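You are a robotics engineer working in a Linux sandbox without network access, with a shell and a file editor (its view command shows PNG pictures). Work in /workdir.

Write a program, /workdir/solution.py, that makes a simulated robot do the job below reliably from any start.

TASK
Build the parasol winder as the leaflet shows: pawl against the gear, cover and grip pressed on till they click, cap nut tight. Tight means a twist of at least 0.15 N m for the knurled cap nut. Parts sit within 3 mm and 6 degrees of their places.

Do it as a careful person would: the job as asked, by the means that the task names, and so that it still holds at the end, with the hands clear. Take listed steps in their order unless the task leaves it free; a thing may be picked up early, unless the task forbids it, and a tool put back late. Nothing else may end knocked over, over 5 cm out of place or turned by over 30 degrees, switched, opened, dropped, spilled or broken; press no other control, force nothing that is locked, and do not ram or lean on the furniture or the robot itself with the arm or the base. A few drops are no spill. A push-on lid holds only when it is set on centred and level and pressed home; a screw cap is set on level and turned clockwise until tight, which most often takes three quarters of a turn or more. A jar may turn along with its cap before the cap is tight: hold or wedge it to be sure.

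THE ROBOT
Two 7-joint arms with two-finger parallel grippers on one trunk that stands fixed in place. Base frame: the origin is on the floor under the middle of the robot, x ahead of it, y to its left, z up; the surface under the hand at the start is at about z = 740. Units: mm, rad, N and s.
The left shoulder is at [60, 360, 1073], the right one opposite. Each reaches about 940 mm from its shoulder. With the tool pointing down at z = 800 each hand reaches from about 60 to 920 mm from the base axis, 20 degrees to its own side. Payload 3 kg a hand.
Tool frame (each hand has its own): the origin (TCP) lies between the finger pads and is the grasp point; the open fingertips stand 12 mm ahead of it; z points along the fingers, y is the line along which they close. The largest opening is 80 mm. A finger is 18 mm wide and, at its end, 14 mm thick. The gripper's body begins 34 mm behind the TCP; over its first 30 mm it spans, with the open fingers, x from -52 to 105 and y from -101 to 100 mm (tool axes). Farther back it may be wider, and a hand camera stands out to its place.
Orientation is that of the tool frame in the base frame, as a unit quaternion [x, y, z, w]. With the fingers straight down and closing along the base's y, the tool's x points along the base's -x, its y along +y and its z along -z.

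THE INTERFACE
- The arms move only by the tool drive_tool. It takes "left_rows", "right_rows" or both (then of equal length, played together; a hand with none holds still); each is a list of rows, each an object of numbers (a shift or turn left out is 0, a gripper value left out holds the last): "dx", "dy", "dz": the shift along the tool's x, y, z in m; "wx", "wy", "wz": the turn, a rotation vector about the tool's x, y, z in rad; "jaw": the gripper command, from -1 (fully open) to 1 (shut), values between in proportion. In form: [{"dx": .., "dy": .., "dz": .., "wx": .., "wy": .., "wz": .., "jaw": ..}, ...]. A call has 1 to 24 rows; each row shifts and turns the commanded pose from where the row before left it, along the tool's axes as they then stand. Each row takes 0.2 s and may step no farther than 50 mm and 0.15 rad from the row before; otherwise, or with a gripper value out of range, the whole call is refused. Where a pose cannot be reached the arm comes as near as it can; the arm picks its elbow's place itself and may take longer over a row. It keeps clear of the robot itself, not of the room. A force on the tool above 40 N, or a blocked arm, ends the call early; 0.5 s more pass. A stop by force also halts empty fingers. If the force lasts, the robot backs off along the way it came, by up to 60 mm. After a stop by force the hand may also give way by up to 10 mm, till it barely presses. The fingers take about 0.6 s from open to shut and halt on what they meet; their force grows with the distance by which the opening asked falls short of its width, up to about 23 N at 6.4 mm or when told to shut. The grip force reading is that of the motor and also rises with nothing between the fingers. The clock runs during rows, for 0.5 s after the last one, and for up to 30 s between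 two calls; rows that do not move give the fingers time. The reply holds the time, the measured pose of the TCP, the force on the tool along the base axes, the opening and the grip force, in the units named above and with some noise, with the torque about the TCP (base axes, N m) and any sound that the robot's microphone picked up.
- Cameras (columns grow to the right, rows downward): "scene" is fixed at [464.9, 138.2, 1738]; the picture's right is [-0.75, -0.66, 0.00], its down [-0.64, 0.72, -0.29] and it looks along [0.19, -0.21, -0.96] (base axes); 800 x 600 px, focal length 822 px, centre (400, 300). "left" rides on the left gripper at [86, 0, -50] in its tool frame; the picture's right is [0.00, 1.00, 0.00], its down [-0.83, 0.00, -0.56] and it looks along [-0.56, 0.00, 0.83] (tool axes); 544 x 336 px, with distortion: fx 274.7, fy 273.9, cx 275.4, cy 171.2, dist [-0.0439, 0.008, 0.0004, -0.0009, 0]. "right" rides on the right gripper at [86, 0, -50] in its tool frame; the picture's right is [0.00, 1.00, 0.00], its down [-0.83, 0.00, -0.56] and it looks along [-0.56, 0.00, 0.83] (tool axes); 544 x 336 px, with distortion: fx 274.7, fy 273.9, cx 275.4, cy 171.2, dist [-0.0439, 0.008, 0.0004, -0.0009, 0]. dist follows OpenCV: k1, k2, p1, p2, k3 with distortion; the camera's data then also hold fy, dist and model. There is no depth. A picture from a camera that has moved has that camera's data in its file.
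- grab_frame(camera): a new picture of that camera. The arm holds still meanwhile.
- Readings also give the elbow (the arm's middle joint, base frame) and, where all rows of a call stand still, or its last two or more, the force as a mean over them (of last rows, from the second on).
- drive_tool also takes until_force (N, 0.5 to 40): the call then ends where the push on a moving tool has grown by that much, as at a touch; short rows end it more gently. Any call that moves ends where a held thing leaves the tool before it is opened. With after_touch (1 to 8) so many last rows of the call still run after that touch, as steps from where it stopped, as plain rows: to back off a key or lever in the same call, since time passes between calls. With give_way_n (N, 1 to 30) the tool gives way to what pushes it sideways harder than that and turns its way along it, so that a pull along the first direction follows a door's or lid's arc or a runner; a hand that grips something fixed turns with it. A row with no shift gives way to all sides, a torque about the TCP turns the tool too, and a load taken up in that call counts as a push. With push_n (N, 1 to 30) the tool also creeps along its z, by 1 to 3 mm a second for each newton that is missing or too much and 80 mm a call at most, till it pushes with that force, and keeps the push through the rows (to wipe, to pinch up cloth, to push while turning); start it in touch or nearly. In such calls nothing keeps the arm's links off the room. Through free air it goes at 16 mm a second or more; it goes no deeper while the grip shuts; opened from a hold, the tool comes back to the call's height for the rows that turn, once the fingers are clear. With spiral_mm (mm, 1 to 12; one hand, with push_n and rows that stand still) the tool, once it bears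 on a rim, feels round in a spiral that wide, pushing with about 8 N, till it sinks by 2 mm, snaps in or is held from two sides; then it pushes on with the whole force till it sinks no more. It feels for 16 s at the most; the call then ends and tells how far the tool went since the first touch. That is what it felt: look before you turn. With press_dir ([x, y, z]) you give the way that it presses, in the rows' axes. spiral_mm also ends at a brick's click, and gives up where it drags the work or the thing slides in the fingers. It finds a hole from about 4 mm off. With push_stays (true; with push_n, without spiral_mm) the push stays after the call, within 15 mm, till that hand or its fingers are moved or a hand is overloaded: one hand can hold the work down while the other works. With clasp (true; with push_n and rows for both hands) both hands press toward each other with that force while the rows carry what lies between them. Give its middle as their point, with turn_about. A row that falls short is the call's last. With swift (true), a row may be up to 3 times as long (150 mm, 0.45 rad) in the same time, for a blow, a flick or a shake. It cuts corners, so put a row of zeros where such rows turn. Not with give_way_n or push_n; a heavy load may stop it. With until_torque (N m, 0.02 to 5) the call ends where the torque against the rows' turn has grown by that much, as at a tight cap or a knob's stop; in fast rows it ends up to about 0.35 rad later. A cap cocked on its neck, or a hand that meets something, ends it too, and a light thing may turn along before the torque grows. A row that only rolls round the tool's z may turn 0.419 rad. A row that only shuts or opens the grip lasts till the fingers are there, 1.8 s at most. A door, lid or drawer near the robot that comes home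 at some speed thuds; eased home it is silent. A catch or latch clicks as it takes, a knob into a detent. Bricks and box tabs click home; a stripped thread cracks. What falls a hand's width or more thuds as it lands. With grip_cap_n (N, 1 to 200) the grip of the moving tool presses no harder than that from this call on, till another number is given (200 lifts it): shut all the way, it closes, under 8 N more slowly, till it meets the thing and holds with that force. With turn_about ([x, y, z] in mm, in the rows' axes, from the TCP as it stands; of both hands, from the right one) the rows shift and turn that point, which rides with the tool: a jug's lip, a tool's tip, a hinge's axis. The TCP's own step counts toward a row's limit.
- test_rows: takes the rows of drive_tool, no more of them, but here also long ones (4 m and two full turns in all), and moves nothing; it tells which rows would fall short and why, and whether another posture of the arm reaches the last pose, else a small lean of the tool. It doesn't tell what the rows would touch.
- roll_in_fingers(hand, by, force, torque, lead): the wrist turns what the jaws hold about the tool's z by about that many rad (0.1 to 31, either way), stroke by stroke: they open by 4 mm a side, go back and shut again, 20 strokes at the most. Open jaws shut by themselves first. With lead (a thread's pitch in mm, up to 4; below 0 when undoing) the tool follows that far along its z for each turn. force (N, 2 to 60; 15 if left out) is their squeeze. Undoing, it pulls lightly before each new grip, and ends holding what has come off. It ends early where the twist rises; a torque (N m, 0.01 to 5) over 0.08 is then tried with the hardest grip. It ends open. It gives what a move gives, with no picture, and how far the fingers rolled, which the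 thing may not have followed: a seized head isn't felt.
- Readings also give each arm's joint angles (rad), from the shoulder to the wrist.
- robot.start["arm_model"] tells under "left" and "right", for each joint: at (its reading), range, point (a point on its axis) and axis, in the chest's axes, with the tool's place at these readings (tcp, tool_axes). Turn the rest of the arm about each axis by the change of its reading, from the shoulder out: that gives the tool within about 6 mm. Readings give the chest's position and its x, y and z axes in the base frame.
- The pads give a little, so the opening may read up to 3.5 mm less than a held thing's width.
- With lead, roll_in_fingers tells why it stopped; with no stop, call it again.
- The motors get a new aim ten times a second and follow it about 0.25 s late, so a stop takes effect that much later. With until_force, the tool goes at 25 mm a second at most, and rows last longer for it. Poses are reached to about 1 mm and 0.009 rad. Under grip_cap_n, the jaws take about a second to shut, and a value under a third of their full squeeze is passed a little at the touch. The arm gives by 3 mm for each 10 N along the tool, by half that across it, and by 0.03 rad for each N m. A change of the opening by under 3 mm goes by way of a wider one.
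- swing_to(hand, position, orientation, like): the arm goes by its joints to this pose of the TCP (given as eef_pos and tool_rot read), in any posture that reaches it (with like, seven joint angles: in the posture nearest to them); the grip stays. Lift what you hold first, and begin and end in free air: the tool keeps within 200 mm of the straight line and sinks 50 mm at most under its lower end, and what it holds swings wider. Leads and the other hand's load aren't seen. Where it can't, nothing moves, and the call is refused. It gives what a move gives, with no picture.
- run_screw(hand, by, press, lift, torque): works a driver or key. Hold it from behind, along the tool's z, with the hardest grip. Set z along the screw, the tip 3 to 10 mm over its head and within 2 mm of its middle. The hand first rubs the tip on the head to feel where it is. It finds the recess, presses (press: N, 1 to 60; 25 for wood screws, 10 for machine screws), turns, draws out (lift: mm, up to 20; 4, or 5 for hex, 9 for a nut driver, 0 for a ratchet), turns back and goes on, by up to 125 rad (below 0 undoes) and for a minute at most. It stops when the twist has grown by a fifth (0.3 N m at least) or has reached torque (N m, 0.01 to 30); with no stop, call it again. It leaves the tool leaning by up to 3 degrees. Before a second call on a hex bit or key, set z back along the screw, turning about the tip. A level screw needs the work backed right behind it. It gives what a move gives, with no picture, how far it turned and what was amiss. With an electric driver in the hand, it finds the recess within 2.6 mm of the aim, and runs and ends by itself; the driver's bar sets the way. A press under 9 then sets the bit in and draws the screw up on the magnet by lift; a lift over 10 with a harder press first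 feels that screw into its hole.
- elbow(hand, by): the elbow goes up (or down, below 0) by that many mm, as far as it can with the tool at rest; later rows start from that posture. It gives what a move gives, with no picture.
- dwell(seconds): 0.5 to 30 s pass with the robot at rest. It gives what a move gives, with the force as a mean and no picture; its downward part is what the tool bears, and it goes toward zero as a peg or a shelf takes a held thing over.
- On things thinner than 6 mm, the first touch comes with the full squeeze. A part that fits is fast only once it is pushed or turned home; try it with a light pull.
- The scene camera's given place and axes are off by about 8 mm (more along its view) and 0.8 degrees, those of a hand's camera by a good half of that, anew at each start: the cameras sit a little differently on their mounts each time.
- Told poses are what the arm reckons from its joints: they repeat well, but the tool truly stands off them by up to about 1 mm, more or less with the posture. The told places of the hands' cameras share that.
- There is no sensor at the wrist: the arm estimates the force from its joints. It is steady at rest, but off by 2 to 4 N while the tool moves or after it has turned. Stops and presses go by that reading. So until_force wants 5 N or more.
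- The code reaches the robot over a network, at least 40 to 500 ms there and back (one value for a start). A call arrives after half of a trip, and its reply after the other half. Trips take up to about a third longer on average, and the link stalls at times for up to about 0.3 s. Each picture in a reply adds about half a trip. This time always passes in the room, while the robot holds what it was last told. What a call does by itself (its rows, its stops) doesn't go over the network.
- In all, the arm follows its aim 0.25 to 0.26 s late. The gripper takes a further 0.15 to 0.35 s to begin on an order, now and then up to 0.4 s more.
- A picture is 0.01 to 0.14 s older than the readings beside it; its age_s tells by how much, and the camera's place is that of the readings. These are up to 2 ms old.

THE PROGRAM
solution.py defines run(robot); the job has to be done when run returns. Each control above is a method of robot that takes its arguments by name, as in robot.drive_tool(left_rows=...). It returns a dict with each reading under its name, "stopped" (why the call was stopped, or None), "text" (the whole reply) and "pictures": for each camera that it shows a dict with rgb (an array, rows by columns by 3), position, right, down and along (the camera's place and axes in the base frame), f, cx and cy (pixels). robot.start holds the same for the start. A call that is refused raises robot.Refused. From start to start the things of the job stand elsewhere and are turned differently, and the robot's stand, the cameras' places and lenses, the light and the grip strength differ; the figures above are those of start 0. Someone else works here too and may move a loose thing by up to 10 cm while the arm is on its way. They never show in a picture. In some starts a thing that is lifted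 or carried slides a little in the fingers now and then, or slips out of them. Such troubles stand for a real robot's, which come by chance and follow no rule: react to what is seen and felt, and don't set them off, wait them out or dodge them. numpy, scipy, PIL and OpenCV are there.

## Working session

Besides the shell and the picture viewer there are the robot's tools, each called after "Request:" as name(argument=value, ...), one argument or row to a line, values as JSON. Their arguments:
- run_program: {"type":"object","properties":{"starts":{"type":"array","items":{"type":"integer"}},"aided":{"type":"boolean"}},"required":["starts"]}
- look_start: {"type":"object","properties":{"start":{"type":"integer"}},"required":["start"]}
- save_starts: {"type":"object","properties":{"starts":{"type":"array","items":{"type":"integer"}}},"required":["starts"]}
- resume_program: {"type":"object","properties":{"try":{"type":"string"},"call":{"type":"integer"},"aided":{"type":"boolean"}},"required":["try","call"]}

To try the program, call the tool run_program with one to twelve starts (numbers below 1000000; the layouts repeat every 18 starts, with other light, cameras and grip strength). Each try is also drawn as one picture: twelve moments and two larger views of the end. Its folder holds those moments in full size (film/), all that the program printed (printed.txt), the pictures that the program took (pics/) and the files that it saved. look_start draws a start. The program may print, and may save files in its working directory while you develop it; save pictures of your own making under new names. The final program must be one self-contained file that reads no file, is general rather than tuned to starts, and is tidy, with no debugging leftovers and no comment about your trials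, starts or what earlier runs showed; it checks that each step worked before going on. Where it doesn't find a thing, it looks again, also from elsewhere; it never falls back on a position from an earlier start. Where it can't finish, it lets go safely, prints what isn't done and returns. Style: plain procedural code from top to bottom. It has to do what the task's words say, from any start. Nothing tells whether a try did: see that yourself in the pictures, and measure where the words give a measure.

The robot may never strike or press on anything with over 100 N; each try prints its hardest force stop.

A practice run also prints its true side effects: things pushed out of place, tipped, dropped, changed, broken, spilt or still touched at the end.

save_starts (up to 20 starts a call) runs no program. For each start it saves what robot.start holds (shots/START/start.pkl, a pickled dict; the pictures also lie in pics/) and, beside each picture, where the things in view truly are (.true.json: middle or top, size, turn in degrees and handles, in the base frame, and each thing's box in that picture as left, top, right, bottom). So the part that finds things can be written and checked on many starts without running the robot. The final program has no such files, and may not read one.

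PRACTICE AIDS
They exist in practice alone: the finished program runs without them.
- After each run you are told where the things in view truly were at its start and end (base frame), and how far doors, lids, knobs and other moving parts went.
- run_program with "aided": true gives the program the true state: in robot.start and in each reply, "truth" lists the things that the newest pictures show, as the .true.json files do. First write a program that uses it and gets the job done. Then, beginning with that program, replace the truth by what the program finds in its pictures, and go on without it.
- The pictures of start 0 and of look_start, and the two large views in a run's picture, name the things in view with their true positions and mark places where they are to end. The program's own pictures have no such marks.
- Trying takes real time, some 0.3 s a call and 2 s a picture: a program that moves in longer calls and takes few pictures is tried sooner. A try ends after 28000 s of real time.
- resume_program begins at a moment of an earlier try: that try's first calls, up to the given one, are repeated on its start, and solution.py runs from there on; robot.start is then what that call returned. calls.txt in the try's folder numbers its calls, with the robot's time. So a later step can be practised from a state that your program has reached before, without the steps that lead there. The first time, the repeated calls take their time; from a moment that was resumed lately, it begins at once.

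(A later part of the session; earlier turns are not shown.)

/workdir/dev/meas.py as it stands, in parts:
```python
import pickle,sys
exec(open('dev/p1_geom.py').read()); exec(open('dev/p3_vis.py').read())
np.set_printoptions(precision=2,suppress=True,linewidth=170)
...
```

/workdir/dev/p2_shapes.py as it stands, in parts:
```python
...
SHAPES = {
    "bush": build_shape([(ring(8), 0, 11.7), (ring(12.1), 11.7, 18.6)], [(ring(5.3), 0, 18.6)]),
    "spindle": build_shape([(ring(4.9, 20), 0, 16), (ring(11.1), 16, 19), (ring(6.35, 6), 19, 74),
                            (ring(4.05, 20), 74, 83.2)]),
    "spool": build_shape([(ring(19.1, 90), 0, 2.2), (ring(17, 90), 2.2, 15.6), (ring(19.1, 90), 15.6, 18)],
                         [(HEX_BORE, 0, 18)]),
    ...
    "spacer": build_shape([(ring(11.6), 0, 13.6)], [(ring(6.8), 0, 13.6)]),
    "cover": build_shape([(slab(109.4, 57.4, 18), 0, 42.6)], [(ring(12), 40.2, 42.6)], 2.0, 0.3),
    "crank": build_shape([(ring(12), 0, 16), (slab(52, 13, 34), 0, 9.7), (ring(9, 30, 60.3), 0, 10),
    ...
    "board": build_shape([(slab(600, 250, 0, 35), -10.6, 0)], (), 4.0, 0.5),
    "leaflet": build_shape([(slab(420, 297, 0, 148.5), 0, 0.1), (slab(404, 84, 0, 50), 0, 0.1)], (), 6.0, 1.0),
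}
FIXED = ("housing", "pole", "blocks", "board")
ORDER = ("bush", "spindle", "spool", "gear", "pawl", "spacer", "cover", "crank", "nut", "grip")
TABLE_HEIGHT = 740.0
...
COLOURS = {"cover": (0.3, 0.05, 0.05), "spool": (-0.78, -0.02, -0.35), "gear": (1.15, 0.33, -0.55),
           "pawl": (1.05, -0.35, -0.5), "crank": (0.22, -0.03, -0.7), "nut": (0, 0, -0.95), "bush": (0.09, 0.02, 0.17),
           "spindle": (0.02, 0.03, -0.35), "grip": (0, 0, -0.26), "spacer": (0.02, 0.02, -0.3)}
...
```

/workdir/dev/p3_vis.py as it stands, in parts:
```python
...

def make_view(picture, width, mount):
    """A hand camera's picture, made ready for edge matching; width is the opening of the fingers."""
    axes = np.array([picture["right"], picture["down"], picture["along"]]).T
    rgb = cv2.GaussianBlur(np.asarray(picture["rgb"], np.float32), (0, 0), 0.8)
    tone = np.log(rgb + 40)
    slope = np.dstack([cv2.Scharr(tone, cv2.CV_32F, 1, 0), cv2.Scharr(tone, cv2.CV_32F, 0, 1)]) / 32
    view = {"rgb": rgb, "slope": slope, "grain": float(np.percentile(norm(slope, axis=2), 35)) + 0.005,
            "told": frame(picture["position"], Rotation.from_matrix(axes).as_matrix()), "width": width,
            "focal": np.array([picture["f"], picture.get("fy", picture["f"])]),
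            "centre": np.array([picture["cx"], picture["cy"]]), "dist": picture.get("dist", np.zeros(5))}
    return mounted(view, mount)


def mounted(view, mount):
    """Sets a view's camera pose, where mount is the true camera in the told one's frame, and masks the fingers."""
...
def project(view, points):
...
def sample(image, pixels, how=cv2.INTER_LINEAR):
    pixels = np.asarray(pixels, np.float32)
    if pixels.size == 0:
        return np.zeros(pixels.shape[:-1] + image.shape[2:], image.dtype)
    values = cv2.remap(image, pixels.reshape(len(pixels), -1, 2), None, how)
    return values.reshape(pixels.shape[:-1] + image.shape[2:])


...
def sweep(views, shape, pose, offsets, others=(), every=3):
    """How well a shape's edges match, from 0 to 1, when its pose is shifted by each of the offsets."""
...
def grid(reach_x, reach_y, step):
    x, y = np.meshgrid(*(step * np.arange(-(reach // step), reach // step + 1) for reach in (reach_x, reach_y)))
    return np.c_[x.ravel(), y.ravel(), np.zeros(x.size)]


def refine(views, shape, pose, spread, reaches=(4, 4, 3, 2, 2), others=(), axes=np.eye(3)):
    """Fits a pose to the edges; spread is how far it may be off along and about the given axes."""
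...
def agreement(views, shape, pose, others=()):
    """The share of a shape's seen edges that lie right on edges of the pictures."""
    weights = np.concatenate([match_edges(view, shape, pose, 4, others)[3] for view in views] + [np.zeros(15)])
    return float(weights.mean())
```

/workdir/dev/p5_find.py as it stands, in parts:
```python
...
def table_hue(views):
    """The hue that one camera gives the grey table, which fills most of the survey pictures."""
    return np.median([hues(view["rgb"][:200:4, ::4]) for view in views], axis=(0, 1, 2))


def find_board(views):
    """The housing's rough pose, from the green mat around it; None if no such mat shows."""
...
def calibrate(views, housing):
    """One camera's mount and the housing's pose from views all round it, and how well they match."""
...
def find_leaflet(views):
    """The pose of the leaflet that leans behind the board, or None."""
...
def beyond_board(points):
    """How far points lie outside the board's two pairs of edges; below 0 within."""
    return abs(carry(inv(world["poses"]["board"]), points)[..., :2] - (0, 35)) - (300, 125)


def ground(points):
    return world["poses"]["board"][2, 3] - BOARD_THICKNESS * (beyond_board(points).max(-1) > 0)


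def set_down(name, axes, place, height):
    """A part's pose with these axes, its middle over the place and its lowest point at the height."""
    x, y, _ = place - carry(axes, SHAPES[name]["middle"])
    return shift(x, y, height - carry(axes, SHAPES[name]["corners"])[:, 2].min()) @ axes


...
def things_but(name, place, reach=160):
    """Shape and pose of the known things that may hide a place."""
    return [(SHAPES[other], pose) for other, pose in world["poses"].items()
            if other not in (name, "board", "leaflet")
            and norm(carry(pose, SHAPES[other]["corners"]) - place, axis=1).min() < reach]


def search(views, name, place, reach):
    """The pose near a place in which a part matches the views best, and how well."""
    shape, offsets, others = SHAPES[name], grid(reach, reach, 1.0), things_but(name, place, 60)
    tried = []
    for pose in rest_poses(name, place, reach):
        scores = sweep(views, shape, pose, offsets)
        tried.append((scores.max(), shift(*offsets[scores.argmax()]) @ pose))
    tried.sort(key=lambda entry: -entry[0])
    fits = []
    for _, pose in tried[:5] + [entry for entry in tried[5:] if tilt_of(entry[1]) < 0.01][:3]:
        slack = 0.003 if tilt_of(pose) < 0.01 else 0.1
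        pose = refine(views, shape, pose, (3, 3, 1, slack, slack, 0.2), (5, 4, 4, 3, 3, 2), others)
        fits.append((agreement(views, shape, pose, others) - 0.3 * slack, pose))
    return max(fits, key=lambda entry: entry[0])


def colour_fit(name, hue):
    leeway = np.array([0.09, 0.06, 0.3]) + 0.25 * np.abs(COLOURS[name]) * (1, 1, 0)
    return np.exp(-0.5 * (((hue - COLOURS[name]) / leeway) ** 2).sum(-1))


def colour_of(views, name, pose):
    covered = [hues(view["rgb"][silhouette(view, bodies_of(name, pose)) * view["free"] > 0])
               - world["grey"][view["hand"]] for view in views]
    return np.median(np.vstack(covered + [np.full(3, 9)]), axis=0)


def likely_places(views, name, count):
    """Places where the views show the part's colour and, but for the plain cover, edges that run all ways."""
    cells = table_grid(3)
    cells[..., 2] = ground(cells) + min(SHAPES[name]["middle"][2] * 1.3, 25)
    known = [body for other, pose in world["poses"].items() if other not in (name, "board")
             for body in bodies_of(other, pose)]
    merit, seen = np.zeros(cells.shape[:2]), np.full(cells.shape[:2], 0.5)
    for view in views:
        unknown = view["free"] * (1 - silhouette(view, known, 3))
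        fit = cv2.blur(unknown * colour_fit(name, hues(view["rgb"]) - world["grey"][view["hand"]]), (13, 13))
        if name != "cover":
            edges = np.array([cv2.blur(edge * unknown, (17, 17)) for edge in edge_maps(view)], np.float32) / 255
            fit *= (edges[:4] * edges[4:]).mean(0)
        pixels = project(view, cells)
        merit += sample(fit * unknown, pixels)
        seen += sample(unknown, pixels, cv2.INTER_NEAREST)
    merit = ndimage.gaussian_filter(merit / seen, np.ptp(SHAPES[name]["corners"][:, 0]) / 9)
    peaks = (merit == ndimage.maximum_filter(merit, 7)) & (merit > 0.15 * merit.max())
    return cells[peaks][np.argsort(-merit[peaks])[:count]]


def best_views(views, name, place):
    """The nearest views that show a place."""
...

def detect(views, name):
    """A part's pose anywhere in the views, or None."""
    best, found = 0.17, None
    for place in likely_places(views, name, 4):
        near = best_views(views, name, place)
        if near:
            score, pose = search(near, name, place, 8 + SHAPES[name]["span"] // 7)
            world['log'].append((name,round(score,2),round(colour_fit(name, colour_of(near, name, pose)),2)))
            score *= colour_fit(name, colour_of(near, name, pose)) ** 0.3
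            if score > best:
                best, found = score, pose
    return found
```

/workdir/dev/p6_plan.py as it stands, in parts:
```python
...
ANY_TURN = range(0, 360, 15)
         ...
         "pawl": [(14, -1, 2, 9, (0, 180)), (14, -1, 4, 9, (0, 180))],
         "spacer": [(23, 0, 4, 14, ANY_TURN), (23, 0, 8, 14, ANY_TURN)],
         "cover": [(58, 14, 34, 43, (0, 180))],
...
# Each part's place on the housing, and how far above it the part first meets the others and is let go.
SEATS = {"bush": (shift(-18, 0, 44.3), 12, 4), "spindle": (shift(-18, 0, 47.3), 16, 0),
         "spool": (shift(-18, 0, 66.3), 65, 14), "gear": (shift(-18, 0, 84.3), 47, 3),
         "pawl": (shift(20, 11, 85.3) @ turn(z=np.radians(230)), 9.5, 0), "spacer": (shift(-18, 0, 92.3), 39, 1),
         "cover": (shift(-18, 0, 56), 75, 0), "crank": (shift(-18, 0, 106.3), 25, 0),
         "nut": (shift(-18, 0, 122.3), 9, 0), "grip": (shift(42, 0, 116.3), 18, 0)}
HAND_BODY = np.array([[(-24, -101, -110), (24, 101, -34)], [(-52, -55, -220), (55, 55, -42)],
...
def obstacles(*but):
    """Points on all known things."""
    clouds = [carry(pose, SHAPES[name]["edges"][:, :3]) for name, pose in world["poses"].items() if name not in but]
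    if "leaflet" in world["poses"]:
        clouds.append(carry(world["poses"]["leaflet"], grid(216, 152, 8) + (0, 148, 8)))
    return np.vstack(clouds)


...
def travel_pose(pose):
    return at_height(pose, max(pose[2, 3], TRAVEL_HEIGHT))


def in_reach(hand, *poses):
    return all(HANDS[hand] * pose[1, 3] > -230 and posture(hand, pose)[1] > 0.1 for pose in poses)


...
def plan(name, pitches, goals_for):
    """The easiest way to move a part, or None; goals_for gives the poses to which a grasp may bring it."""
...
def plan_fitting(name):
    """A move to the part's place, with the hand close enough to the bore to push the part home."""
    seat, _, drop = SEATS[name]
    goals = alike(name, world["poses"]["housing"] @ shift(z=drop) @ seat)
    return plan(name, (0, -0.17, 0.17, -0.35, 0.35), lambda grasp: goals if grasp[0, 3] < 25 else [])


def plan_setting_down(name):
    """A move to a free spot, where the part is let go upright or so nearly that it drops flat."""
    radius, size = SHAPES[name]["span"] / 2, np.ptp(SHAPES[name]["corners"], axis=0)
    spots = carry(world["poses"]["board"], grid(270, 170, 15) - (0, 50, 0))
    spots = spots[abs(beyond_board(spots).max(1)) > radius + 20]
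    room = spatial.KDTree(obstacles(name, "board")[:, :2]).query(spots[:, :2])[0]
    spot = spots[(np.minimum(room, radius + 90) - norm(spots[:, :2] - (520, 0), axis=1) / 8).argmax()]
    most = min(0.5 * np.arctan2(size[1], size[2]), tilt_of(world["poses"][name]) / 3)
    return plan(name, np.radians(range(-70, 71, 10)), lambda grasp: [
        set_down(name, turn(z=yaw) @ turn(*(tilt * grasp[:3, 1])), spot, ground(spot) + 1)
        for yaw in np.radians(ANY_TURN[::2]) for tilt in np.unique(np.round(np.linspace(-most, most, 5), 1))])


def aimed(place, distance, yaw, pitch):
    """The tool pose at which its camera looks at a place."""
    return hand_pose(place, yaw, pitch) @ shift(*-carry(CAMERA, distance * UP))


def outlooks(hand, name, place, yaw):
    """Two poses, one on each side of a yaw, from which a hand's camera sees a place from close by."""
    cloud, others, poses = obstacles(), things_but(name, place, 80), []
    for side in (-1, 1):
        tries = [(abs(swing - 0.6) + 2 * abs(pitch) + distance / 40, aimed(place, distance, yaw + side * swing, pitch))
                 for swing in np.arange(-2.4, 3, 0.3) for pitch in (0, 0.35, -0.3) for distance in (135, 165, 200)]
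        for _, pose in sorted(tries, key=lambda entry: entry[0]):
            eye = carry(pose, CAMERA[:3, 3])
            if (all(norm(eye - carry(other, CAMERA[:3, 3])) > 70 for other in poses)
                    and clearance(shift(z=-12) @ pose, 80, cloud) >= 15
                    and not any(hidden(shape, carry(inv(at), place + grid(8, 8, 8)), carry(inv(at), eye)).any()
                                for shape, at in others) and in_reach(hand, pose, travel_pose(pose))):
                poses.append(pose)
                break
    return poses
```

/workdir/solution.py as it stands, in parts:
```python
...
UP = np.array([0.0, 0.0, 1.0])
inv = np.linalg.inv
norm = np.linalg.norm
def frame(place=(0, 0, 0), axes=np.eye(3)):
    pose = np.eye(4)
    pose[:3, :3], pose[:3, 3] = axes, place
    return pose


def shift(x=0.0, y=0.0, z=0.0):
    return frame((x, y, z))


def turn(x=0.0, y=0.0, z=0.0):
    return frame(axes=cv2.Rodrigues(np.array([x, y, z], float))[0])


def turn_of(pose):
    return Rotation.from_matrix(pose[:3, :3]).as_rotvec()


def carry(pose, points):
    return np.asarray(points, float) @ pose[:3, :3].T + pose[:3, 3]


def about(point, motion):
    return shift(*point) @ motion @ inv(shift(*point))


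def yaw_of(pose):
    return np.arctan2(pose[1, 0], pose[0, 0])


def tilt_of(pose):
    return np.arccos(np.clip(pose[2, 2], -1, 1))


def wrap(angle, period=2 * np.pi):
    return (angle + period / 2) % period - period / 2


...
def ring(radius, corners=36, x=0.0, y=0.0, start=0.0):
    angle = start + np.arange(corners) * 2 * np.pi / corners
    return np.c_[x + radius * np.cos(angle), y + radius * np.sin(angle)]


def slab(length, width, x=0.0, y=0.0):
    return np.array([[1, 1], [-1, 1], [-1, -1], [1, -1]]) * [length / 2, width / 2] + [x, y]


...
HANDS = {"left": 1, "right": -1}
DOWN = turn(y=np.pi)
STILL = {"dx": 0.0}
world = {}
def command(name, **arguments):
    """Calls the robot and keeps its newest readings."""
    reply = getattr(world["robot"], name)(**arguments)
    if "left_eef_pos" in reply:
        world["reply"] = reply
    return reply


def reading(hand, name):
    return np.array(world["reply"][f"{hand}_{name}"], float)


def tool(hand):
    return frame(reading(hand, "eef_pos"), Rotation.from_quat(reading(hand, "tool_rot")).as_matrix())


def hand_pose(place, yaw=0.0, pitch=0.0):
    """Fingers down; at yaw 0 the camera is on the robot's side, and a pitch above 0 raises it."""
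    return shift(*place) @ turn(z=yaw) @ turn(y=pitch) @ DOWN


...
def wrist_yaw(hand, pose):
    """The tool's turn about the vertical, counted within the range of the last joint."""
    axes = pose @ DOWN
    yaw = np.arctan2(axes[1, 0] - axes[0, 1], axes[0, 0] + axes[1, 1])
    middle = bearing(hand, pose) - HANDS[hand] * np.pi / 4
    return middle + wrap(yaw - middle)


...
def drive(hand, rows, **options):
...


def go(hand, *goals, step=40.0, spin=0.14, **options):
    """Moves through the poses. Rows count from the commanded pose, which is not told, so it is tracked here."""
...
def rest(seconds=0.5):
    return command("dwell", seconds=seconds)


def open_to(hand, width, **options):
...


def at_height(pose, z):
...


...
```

View /tmp/m.png

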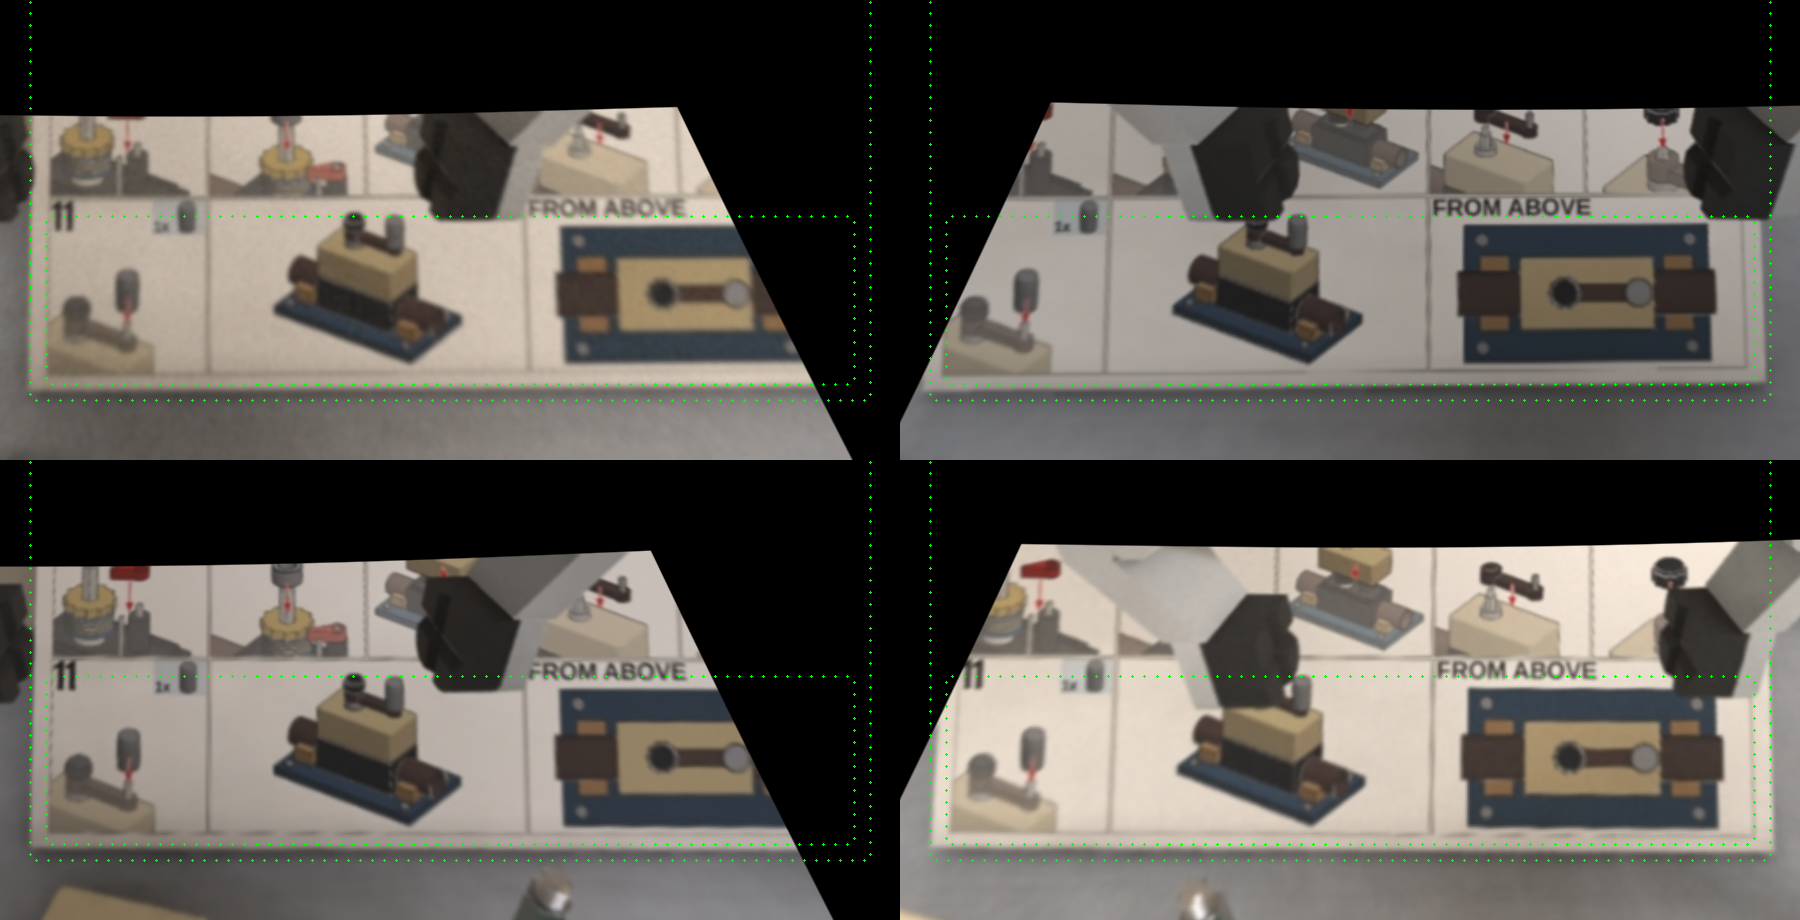

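```bash
cd /workdir; export OMP_NUM_THREADS=1 OPENBLAS_NUM_THREADS=1; 
python3 - <<'E'
def sub(f,*pairs):
    s=open(f).read()
    for a,b in zip(pairs[::2],pairs[1::2]):
        assert a in s,a
        s=s.replace(a,b)
    open(f,'w').write(s)
open('dev/sub.py','w').write('''def sub(f,*pairs):
    f='/workdir/dev/'+f; s=open(f).read()
    for a,b in zip(pairs[::2],pairs[1::2]):
        assert a in s,a
        s=s.replace(a,b)
    open(f,'w').write(s)
def redef(f,name,text):
    import re
    f='/workdir/dev/'+f; s=open(f).read(); a=s.index('def '+name+'('); m=re.search(r'\\n\\n\\n(?=\\S)',s[a:])
    open(f,'w').write(s[:a]+text.strip('\\n')+(s[a+m.start():] if m else '\\n'))
''')
sub('dev/p2_shapes.py','(slab(420, 297, 0, 148.5), 0, 0.1), (slab(404, 84, 0, 50), 0, 0.1)','(slab(420, 297, 0, 154.5), 0, 0.1), (slab(124, 68.5, 118, 52.8), 0, 0.1)',
 '[(ring(12), 40.2, 42.6)]','[(ring(12.5), 39, 42.6)]')
sub('dev/p6_plan.py','grid(216, 152, 8) + (0, 148, 8)','grid(216, 152, 8) + (0, 154, 3)',
 '(23, 0, 8, 14, ANY_TURN)]','(23, 0, 8, 14, ANY_TURN), (23, 0, 0, 6, ANY_TURN)]',
 '''    most = min(0.5 * np.arctan2(size[1], size[2]), tilt_of(world["poses"][name]) / 3)
    return plan(name, np.radians(range(-70, 71, 10)), lambda grasp: [
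        set_down(name, turn(z=yaw) @ turn(*(tilt * grasp[:3, 1])), spot, ground(spot) + 1)
        for yaw in np.radians(ANY_TURN[::2]) for tilt in np.unique(np.round(np.linspace(-most, most, 5), 1))])''',
 '''    now = tilt_of(world["poses"][name])
    most = min(0.5 * np.arctan2(size[1], size[2]), now / 3)
    tilts = np.unique(np.outer((-1, 1), (0, most / 2, most, min(now, 1.8) * (now > 1))).round(1))
    return plan(name, np.radians(range(-170, 181, 10)), lambda grasp: [
        set_down(name, turn(z=yaw) @ turn(*(tilt * grasp[:3, 1])), spot, ground(spot) + 1)
        for yaw in np.radians(ANY_TURN[::2]) for tilt in tilts])''',
 '"""A move to a free spot, where the part is let go upright or so nearly that it drops flat."""','"""A move to a free spot, where the part is let go upright, or so nearly that it drops flat, or else lying."""',
 'np.radians(230)','np.radians(229)','shift(-18, 0, 44.3)','shift(-18, 0, 44.6)','shift(-18, 0, 47.3)','shift(-18, 0, 47.4)','shift(-18, 0, 66.3)','shift(-18, 0, 67)','shift(-18, 0, 84.3), 47','shift(-18, 0, 85), 46','shift(-18, 0, 92.3), 39','shift(-18, 0, 93), 38','shift(-18, 0, 106.3), 25','shift(-18, 0, 107), 24','shift(-18, 0, 122.3), 9','shift(-18, 0, 123), 8','shift(42, 0, 116.3)','shift(42, 0, 117)','67), 65','67), 64',
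 '''def outlooks(hand, name, place, yaw):
    """Two poses, one on each side of a yaw, from which a hand's camera sees a place from close by."""
    cloud, others, poses = obstacles(), things_but(name, place, 80), []''','''def outlooks(hand, place, yaw, others=()):
    """Two poses, one on each side of a yaw, from which a hand's camera sees a place past the others."""
    cloud, poses = obstacles(), []''')
sub('dev/p3_vis.py','''def make_view(picture, width, mount):
    """A hand camera's picture, made ready for edge matching; width is the opening of the fingers."""''','''def make_view(picture, width, mount):
    """A hand camera's picture, made ready for edge matching; the fingers hide what lies outside the width."""''')
sub('dev/p5_find.py',"""            world['log'].append((name,round(score,2),round(colour_fit(name, colour_of(near, name, pose)),2)))
""","")
E
cat > /tmp/e.py <<'E'
exec(open('dev/sub.py').read())
redef('p5_find.py','detect','''
def detect(views, name):
    """A part's pose anywhere in the views, or None."""
    best, found = 0.25, None
    for place in likely_places(views, name, 6):
        near = best_views(views, name, place)
        if len(near) > 1 and best < (0.55 if name in ("spindle", "grip", "spacer") else 0.38):
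            score, pose = search(near, name, place, 8 + SHAPES[name]["span"] // 7)
            if score > best:
                best, found = score, pose
    return found
''')
sub('p5_find.py','''    return max(fits, key=lambda entry: entry[0])
''','''    score, pose = max(fits, key=lambda entry: entry[0])
    return score * colour_fit(name, colour_of(views, name, pose)) ** 0.3, pose
''','''    peaks = (merit == ndimage.maximum_filter(merit, 7)) & (merit > 0.15 * merit.max())
''','''    merit *= (beyond_board(cells) < (170, 220)).all(-1)
    peaks = (merit == ndimage.maximum_filter(merit, 7)) & (merit > 0.1 * merit.max())
''')
E
python3 /tmp/e.py
cat >> dev/p5_find.py <<'E'


def turned_as_its_bore(views, spool):
    """The round spool's pose, turned so that the corners of its bore lie where the views are darkest."""
    points = carry(spool, np.c_[ring(6.2, 120), np.full(120, 18)])
    tone = sum(np.log(sample(view["rgb"], project(view, points))[:, 2] + 10) for view in views)
    return spool @ turn(z=np.angle(-tone @ np.exp(1j * np.pi * np.arange(120) / 10)) / 6)


def pose_in_hand(view, name, held):
    """Where a held part is in the tool frame; it may have slid or turned between the pads."""
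    shape, axes, pads = SHAPES[name], view["tool"][:3, :3], (0, 0, 6)
    slides = grid(7, 7, 0.5)[:, [0, 2, 1]]
    best = 0
    for pitch in np.linspace(-0.2, 0.2, 9):
        for yaw in (-0.04, 0, 0.04):
            pose = view["tool"] @ about(pads, turn(y=pitch, z=yaw)) @ held
            scores = sweep([view], shape, pose, slides @ axes.T, every=1)
            scores *= 1 - 0.03 * norm(slides, axis=1) - abs(pitch)
            if scores.max() >= best:
                best, found = scores.max(), shift(*(axes @ slides[scores.argmax()])) @ pose
    found = refine([view], shape, found, (0.4, 0.5, 0.3, 0.005, 0.01, 0.04), (6, 5, 4, 4, 3, 2), axes=axes)
    return inv(view["tool"]) @ found
E
cat > dev/p7_work.py <<'E'


# ---------------------------------------------------------------- looking round

def require(condition, trouble):
    if not condition:
        raise RuntimeError(trouble)


def look(hand, holding=False):
    rest()
    picture = command("grab_frame", camera=hand)["pictures"][hand]
    return dict(make_view(picture, reading(hand, "gripper_width") + 8 * holding, world["mount"][hand]), hand=hand)


def travel(hand, pose):
    require(go(hand, travel_pose(world["aim"][hand]), travel_pose(pose), pose, step=30),
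            f"the {hand} hand did not get where it should")


def rise(hand):
    go(hand, shift(z=25) @ world["aim"][hand], step=6)
    go(hand, travel_pose(world["aim"][hand]), step=25)


def park(hand):
    pose = hand_pose((400, HANDS[hand] * 420, TABLE_HEIGHT + 260))
    if norm(tool(hand)[:3, 3] - pose[:3, 3]) > 20:
        travel(hand, pose)


def take_turn(hand):
    """Parks the other hand, and puts the winder where this hand's camera and joints reckon it to be."""
    park("left" if hand == "right" else "right")
    if hand in world["housing"]:
        change = world["housing"][hand] @ inv(world["poses"]["housing"])
        for name in FIXED + tuple(world["fitted"]):
            world["poses"][name] = change @ world["poses"][name]


def views_from(hand, poses):
    take_turn(hand)
    if reading(hand, "gripper_width") < 75:
        go(hand, travel_pose(world["aim"][hand]))
        open_to(hand, 80)
    views = []
    for pose in poses:
        if in_reach(hand, pose):
            travel(hand, pose)
            views.append(look(hand))
    return views


def survey(yaw):
    """Views of the whole table, by each hand of its own side."""
    spots = [(400, 290), (520, 290), (640, 290), (750, 290), (750, 90), (640, 90), (500, 90), (360, 90)]
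    return [view for hand, side in HANDS.items() for view in views_from(hand, [
        hand_pose((x, side * y, TABLE_HEIGHT + 190), -side * yaw, 0.1 * (x < 700)) for x, y in spots])]


def find_winder():
    """Finds the board, the housing and the leaflet, calibrates both hand cameras, and gives the survey's views."""
    views = []
    for yaw in (0, 0.8):
        views += survey(yaw)
        world["grey"] = {hand: table_hue([view for view in views if view["hand"] == hand]) for hand in HANDS}
        housing = find_board(views)
        if housing is not None:
            break
    require(housing is not None, "the board was not found")
    for hand, side in HANDS.items():
        for swing in (0, 0.25, -0.25):
            around = views_from(hand, [
                aimed(carry(housing, 50 * UP), distance, -side * (yaw + swing), pitch) for yaw, pitch, distance in
                [(-0.6, 0, 150), (0.3, -0.25, 180), (1.3, 0, 150), (2.0, 0.45, 160), (2.9, 0, 150)]])
            world["mount"][hand], seen, quality = calibrate(around, housing)
            if quality > 0.28:
                break
        require(quality > 0.28, "the housing was not recognised")
        world["poses"].update(dict.fromkeys(FIXED, seen))
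        housing = world["housing"][hand] = seen
    views = [mounted(view, world["mount"][view["hand"]]) for view in views]
    leaflet = find_leaflet(views)
    if leaflet is not None:
        world["poses"]["leaflet"] = leaflet
    return views


def find_parts(views):
    for name in COLOURS:
        if name not in world["poses"]:
            pose = detect(views, name)
            if pose is not None:
                world["poses"][name] = pose


def find_again(name):
    for yaw in (0, 0.9, -0.6):
        if name not in world["poses"]:
            find_parts(survey(yaw))
    require(name in world["poses"], f"the {name} was not found")


def locate(hand, name, yaw):
    """Measures a loose part from close by; where it has gone, it is sought in the same views."""
    place = carry(world["poses"][name], SHAPES[name]["middle"])
    views = views_from(hand, outlooks(hand, place, yaw, things_but(name, place, 80)))
    score, pose = search(views, name, place, 9)
    if score < 0.28:
        del world["poses"][name]
        find_parts(views)
    require(score >= 0.28, f"the {name} is not where it was seen")
    world["poses"][name] = turned_as_its_bore(views, pose) if name == "spool" else pose


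# ---------------------------------------------------------------- handling

def choose_move(name):
    """The part to move next so that this one gets fitted, and the function that plans that move."""
    if plan_fitting(name):
        return name, plan_fitting
    middle = carry(world["poses"][name], SHAPES[name]["middle"])
    gaps = {other: norm(carry(pose, SHAPES[other]["middle"]) - middle) for other, pose in world["poses"].items()
            if other in ORDER and other not in world["fitted"] and other != "spindle"}
    for other in sorted(gaps, key=gaps.get):
        if gaps[other] < 160 and plan_setting_down(other):
            return other, plan_setting_down
    raise RuntimeError(f"no hand can get at the {name}")


def holds(hand, width):
    return abs(reading(hand, "gripper_width") - width + 1) < 3.5


def pick_up(name, move):
    """Grasps and lifts a part, and gives its pose in the tool frame."""
    hand, pose = move["hand"], world["poses"][name]
    take_turn(hand)
    open_to(hand, move["opening"])
    travel(hand, shift(z=45) @ pose @ move["grasp"])
    del world["poses"][name]
    view = look(hand)
    seen = refine([view], SHAPES[name], pose, (1, 1, 0.3, 0.003, 0.003, 0.03))
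    require(agreement([view], SHAPES[name], seen) > 0.0, f"the {name} has moved")
    if not go(hand, pose @ move["grasp"], step=4, until_force=10):
        go(hand, shift(z=1) @ tool(hand))
    rest()
    require(norm((inv(pose @ move["grasp"]) @ tool(hand))[:3, 3]) < 4, f"something is in the way to the {name}")
    drive(hand, [{"jaw": 1}], grip_cap_n=6)
    drive(hand, [{"jaw": 1}, STILL], grip_cap_n=200)
    held = inv(tool(hand)) @ pose
    require(holds(hand, move["width"]), f"the {name} was not grasped")
    rise(hand)
    require(holds(hand, move["width"]), f"the {name} slipped out")
    return held


def let_go(hand):
    open_to(hand, reading(hand, "gripper_width") + 7)
    rise(hand)


def put_down(name, move, held):
    hand, pose = move["hand"], move["goal"] @ inv(held)
    travel(hand, shift(z=14) @ pose)
    require(holds(hand, move["width"]), f"the {name} slipped out")
    go(hand, pose, step=2, until_force=7)
    let_go(hand)
    middle = carry(move["goal"], SHAPES[name]["middle"])
    upright = set_down(name, turn(z=yaw_of(move["goal"])), middle, ground(middle))
    world["poses"][name] = upright if tilt_of(move["goal"]) < 1 else move["goal"]


def target(name, goal):
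    """A part's place, moved and turned to where the part that it goes into or onto was last seen."""
    under, point = {"spindle": ("bush", (0, 0, 18)), "grip": ("crank", (60.3, 0, 24))}.get(name, ("spindle", (0, 0, 74)))
    if name in ("bush", "pawl"):
        return goal
    pose = world["poses"][under]
    x, y, _ = carry(pose, point) - goal[:3, 3]
    keyed = under == "spindle" and name in ("spool", "gear", "crank")
    return shift(x, y) @ goal @ turn(z=keyed * wrap(yaw_of(pose) - yaw_of(goal), np.pi / 3))


def press(hand, force, **options):
    reply = drive(hand, [STILL] * 6, push_n=force, press_dir=(-tool(hand)[2, :3]).tolist(), **options)
    world["aim"][hand] = tool(hand)
    return reply


def insert(name, move, held):
    """Lowers a held part to its place, feeling round where it catches; gives the tool's pose for that place."""
    hand, (_, entry, drop) = move["hand"], SEATS[name]
    goal = target(name, move["goal"])
    travel(hand, shift(z=entry - drop + 12) @ goal @ inv(held))
    for twist in (0, 0.1, -0.1, 0.25, -0.25, 0.45):
        require(holds(hand, move["width"]), f"the {name} slipped out")
        view = look(hand, True)
        held = pose_in_hand(view, name, held)
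        home = goal @ turn(z=twist * (name in ("spool", "gear", "crank"))) @ inv(view["tool"] @ held) @ tool(hand)
        go(hand, shift(z=entry - drop + 4) @ home, step=3, spin=0.05)
        for _ in range(3):
            go(hand, at_height(world["aim"][hand], home[2, 3] - 2 * (drop == 0)), step=2, until_force=7)
            caught = tool(hand)[2, 3] - home[2, 3]
            if caught < (10 if name == "nut" else 2):
                return home
            press(hand, 25 if name in ("cover", "grip") else 10, spiral_mm=3)
            if tool(hand)[2, 3] - home[2, 3] < 2:
                return home
            if tool(hand)[2, 3] - home[2, 3] > caught - 1.5:
                break
        go(hand, at_height(world["aim"][hand], home[2, 3] + entry - drop + 8), step=4)
    raise RuntimeError(f"the {name} does not go on")


def swing_pawl(hand):
    pin = carry(world["poses"]["housing"], SEATS["pawl"][0][:3, 3])
    go(hand, shift(z=1) @ tool(hand))
    drive(hand, [{"jaw": 1}], grip_cap_n=4)
    go(hand, about(pin, turn(z=-0.36)) @ world["aim"][hand], spin=0.03)


def tighten_nut():
    housing = world["housing"]["right"]
    take_turn("right")
    open_to("right", 45)
    brace = housing @ hand_pose((48, 2, 119), np.pi, -1.0)
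    travel("right", shift(z=40) @ brace)
    require(go("right", brace, step=4, until_force=10), "the crank cannot be held")
    drive("right", [{"jaw": 1 - width / 40} for width in (35, 27, 22, 19, 16.5)])
    look("right")
    start = world["housing"]["left"] @ hand_pose((-18, 0, 144), 0.8)
    open_to("left", 40)
    travel("left", shift(z=30) @ start)
    require(go("left", start, step=4, until_force=10), "the nut cannot be reached")
    for stroke in range(34):
        reply = command("roll_in_fingers", hand="left", by=np.pi * 0.6, lead=1.25, torque=0.25)
        world["aim"]["left"] = tool("left")
        look("right")
        if reply["stopped"]:
            break
        go("left", at_height(start, world["T"]["knurled cap nut"]["foot_top_z"][0] + 14))
    rise("left")
    park("left")
    open_to("right", 45)
    rise("right")


def check_fitted(hand, name, goal):
    """Looks at a part that was let go, and at the spindle; gives how far above its place the part sits."""
    place = carry(goal, SHAPES[name]["middle"])
    world["poses"][name] = goal
    views = views_from(hand, outlooks(hand, place + 15 * UP * (place[2] < goal[2, 3] + 10), 0))
    others = things_but(name, place)
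    heights = np.arange(-3.0, SEATS[name][1] + 4)[:, None] * UP
    pose = shift(*heights[sweep(views, SHAPES[name], goal, heights, others, 1).argmax()]) @ goal
    pose = refine(views, SHAPES[name], pose, (1, 1, 1, 0.02, 0.02, 0.1), (6, 6, 5, 4, 3, 2), others)
    del world["poses"][name]
    require(agreement(views, SHAPES[name], pose, others) > 0.2, f"the {name} is not at its place")
    world["poses"][name] = pose
    if "spindle" in world["fitted"] and name not in ("nut", "grip"):
        world["poses"]["spindle"] = refine(views, SHAPES["spindle"], world["poses"]["spindle"],
                                           (0.5, 0.5, 0.2, 0.01, 0.01, 0.05), others=things_but("spindle", place))
    return pose[2, 3] - goal[2, 3]


def attempt(name):
    """One move towards fitting a part; True once it is fitted."""
    find_again(name)
    part, planner = choose_move(name)
    move = planner(part)
    locate(move["hand"], part, wrist_yaw(move["hand"], world["poses"][part] @ move["grasp"]))
    hand, move = move["hand"], planner(part)
    if not move:
        return False
    hand = move["hand"]
    held = pick_up(part, move)
    if planner is plan_setting_down:
        put_down(part, move, held)
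        return False
    insert(name, move, held)
    goal = shift(z=-SEATS[name][2]) @ move["goal"]
    if name in ("cover", "grip"):
        press(hand, 25)
    if name == "pawl":
        swing_pawl(hand)
        goal = goal @ turn(z=-0.23)
    let_go(hand)
    if name == "nut":
        tighten_nut()
    check_fitted(hand, name, goal)
    return True


def build():
    find_parts(find_winder())
    for name in ORDER:
        for _ in range(4):
            try:
                if attempt(name):
                    break
            except RuntimeError as trouble:
                print(f"Trying again: {trouble}.")
                for hand in HANDS:
                    let_go(hand)
        else:
            raise RuntimeError(f"the {name} could not be fitted")
        world["fitted"].append(name)


def run(robot):
    world.update(robot=robot, reply=robot.start, poses={}, housing={}, fitted=[], mount=dict.fromkeys(HANDS, np.eye(4)))
    world["aim"] = {hand: tool(hand) for hand in HANDS}
    try:
        build()
    except RuntimeError as trouble:
        print(f"Not done: {trouble}.")
    for hand in HANDS:
        park(hand)
E
cat > dev/dbg.py <<'E'


import pickle,time,traceback
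NAMES={'bush':'small white bush','spindle':'winder spindle','spool':'cord spool','gear':'brass ratchet gear','pawl':'red pawl','spacer':'spacer sleeve','cover':'beige winder cover','crank':'crank arm','nut':'knurled cap nut','grip':'grey crank grip'}
SH=[]; STACK=[]; world['T']={}; world['n']=0; world['part']=None
np.set_printoptions(precision=2,suppress=True,linewidth=300)
def L(P):
    P=inv(world['poses']['housing'])@P
    return f'{P[:3,3].round(1)} yaw {np.degrees(yaw_of(P)):.1f} lean {np.degrees(np.arcsin(P[:2,2].clip(-1,1))).round(1)}'
def D(P): return f'{P[:3,3].round(1)} {np.degrees(turn_of(P)).round(1)}'
def tr(n):
    t=world['T'].get(NAMES.get(n)); c=world['T'].get('winder housing')
    if not t or not c: return ''
    c=c['centre']
    return f"<{n} {-(t['centre'][1]-c[1]):.0f},{t['centre'][0]-c[0]:.0f} z{t['foot_top_z'][0]-751:.0f} y{(t['yaw']+90)%360:.0f} t{t.get('tilt')}>"
def say(*a): print(' '.join(' '.join(str(x) for x in a).split()),flush=True)
def hook(name,after=None,before=None):
    f=globals().get(name)
    if f is None: return
    def g(*a,**k):
        if before: before(*a,**k)
        STACK.append(name)
        try: r=f(*a,**k)
        finally: STACK.pop()
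        if after: after(r,*a,**k)
        return r
    globals()[name]=g
def on_command(r,name,**k):
    world['n']+=1
    for t in r.get('truth') or []:
        o=world['T'].get(t['name'])
        if o and t['name']!=NAMES.get(world['part']) and norm(np.subtract(o['centre'],t['centre']))>4: say('!! MOVED',t['name'],o['centre'],t['centre'],t.get('tilt'),'call',world['n'],STACK)
        world['T'][t['name']]=t
    if name=='grab_frame':
        h=k['camera']; p=dict(r['pictures'][h]); p.update(tag='/'.join(STACK),part=world['part'],hand=h,n=world['n'],truth=r.get('truth'),w=float(reading(h,'gripper_width')),mount=world['mount'][h],poses=dict(world['poses'])); SH.append(p); return
    h='left' if 'left_rows' in k or k.get('hand')=='left' else 'right'
    x=[l[:110] for l in r['text'].split('\n') if l and not l.startswith(('left_','right_','chest','time_s','left joints','right joints'))]
    if x or 'push_n' in k or name=='roll_in_fingers':
        say('  #',world['n'],STACK[-2:],h[0],carry(inv(world['poses'].get('housing',np.eye(4))),tool(h)[:3,3]).round(1),'F',reading(h,'ft_force'),'w',reading(h,'gripper_width'),x, *(('Fr',reading('right','ft_force'),'M',reading('left','moment')) if name=='roll_in_fingers' else ()))
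hook('command',on_command)
def on_part(n,*a): world['part']=n
hook('attempt',before=lambda n,*a:(say('==',n,'call',world['n'],'t',world['reply']['time_s']),pickle.dump({k:v for k,v in world.items() if k not in('robot','reply')}|{'start':{k:v for k,v in world['robot'].start.items() if k in('arm_model','chest position','chest axes')}},open(f"w{world['n']}.pkl",'wb'))))
hook('calibrate',lambda r,*a:say('calib',r[1][:3,3],round(np.degrees(yaw_of(r[1])),2),round(r[2],2)))
hook('find_leaflet',lambda r,*a:say('leaflet',r is not None and L(r)))
hook('detect',lambda r,v,n:say('detect',n,r is not None and L(r@shift(*SHAPES[n]['middle'])),world.pop('sc',''),tr(n)))
hook('search',lambda r,v,n,*a:world.setdefault('sc',[]).append(float(round(r[0],2))) if 'detect' in STACK else say(' search',n,round(r[0],2),L(r[1]@shift(*SHAPES[n]['middle'])),tr(n)))
hook('agreement',lambda r,*a:world.update(ag=round(r,2)))
hook('pick_up',lambda r,n,m:say(' picked',D(m['grasp']@r),'w',reading(m['hand'],'gripper_width'),'ag',world['ag']),lambda n,m:(on_part(n),say(' pick',n,m['hand'],'z',m['grasp'][2,3].round(),'pitch',tilt_of(m['grasp']@DOWN).round(2),'yaws',*[np.degrees(wrist_yaw(m['hand'],p@m['grasp'])).round() for p in(world['poses'][n],m['goal'])],'open',round(m['opening']-m['width']))))
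hook('pose_in_hand',lambda r,v,n,h:(SH[-1].update(held=h),say(' inhand',(r@shift(*SHAPES[n]['middle'])-h@shift(*SHAPES[n]['middle']))[:3,3].round(1),np.degrees(turn_of(r@inv(h))).round(1),'ag',round(agreement([v],SHAPES[n],v['tool']@r),2),L(v['tool']@r@shift(*SHAPES[n]['middle'][:2])),tr(n))))
hook('look',lambda r,*a:say('  nut',tr('nut'),tr('crank'),tr('spindle')) if 'tighten_nut' in STACK else None)
hook('check_fitted',lambda r,h,n,*a:say(' CHECK',n,r and round(r,1),L(world['poses'][n]),'ag',world['ag'],tr(n),*((L(world['poses']['spindle']@shift(z=74)),tr('spindle')) if 'spindle' in world['fitted'] else ()),tr('gear') if n=='pawl' else ''))
for n in 'insert press put_down let_go swing_pawl tighten_nut locate survey find_winder rise travel'.split(): hook(n)
_run=run
def run(robot):
    t0=time.time()
    try: _run(robot)
    except Exception: say(traceback.format_exc())
    say('END',world['fitted'],*[tr(n) for n in ORDER],round(time.time()-t0))
    pickle.dump(SH,open('shots.pkl','wb')); print('\n'*3000)
E
cat dev/p[1-7]*.py dev/dbg.py > solution.py; python3 -c "import solution"; python3 dev/t4.py 0 2 5 13 9; df -h /workdir | tail -1; du -sh runs/008_start16
```

```text
/dev/vda        252G  2.2G   79G   3% /
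66M	runs/008_start16Traceback (most recent call last):
  File "/workdir/dev/t4.py", line 31, in <module>
    h,g,goal=pl['hand'],pl['grasp'],pl['goal']; op=pl['opening']-pl['width']; Q=world['poses'][n]; k=len(outlooks(h,n,carry(Q,SHAPES[n]['middle']),wrist_yaw(h,Q@g)))
                                                                                                         ~~~~~~~~^^^^^^^^^^^^^^^^^^^^^^^^^^^^^^^^^^^^^^^^^^^^^^^^^^^
  File "/workdir/dev/p6_plan.py", line 134, in outlooks
    tries = [(abs(swing - 0.6) + 2 * abs(pitch) + distance / 40, aimed(place, distance, yaw + side * swing, pitch))
                                                                 ~~~~~^^^^^^^^^^^^^^^^^^^^^^^^^^^^^^^^^^^^^^^^^^^^
  File "/workdir/dev/p6_plan.py", line 127, in aimed
    return hand_pose(place, yaw, pitch) @ shift(*-carry(CAMERA, distance * UP))
           ~~~~~~~~~^^^^^^^^^^^^^^^^^^^
  File "/workdir/dev/p4_move.py", line 29, in hand_pose
    return shift(*place) @ turn(z=yaw) @ turn(y=pitch) @ DOWN
           ~~~~~^^^^^^^^
TypeError: shift() takes from 0 to 3 positional arguments but 4 were given
```

```bash
cd /workdir; export OMP_NUM_THREADS=1 OPENBLAS_NUM_THREADS=1; sed -i 's/outlooks(h,n,carry/outlooks(h,carry/' dev/t4.py; python3 dev/t4.py 0 2 5 13 9
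```

```text
0 bus z11 r p0.4 y225 | cra z11 r y137 3
2 spi z48 l p0.4 y-90 | STAGE spacer z-9 r p1.6 pick 0.0 o9 rest1.6 [525.  -7.] | cov z34 l p0.2 y-90 | STAGE crank z11 r p0.2 pick 0.2 o12 rest0.0 [539.  -0.] | cra z4 r y90 9
5 STAGE spacer z-7 r p1.4 pick 0.2 o9 rest1.6 [490.   7.] | cra z4 r y110 o13 4
13 spacer NONE [777.44 173.   746.42] -1 | cra z11 r y144 3
9 bus z12 l y-86 o9 | cra z11 r y31 | nut z5 r y72 o9 3
```

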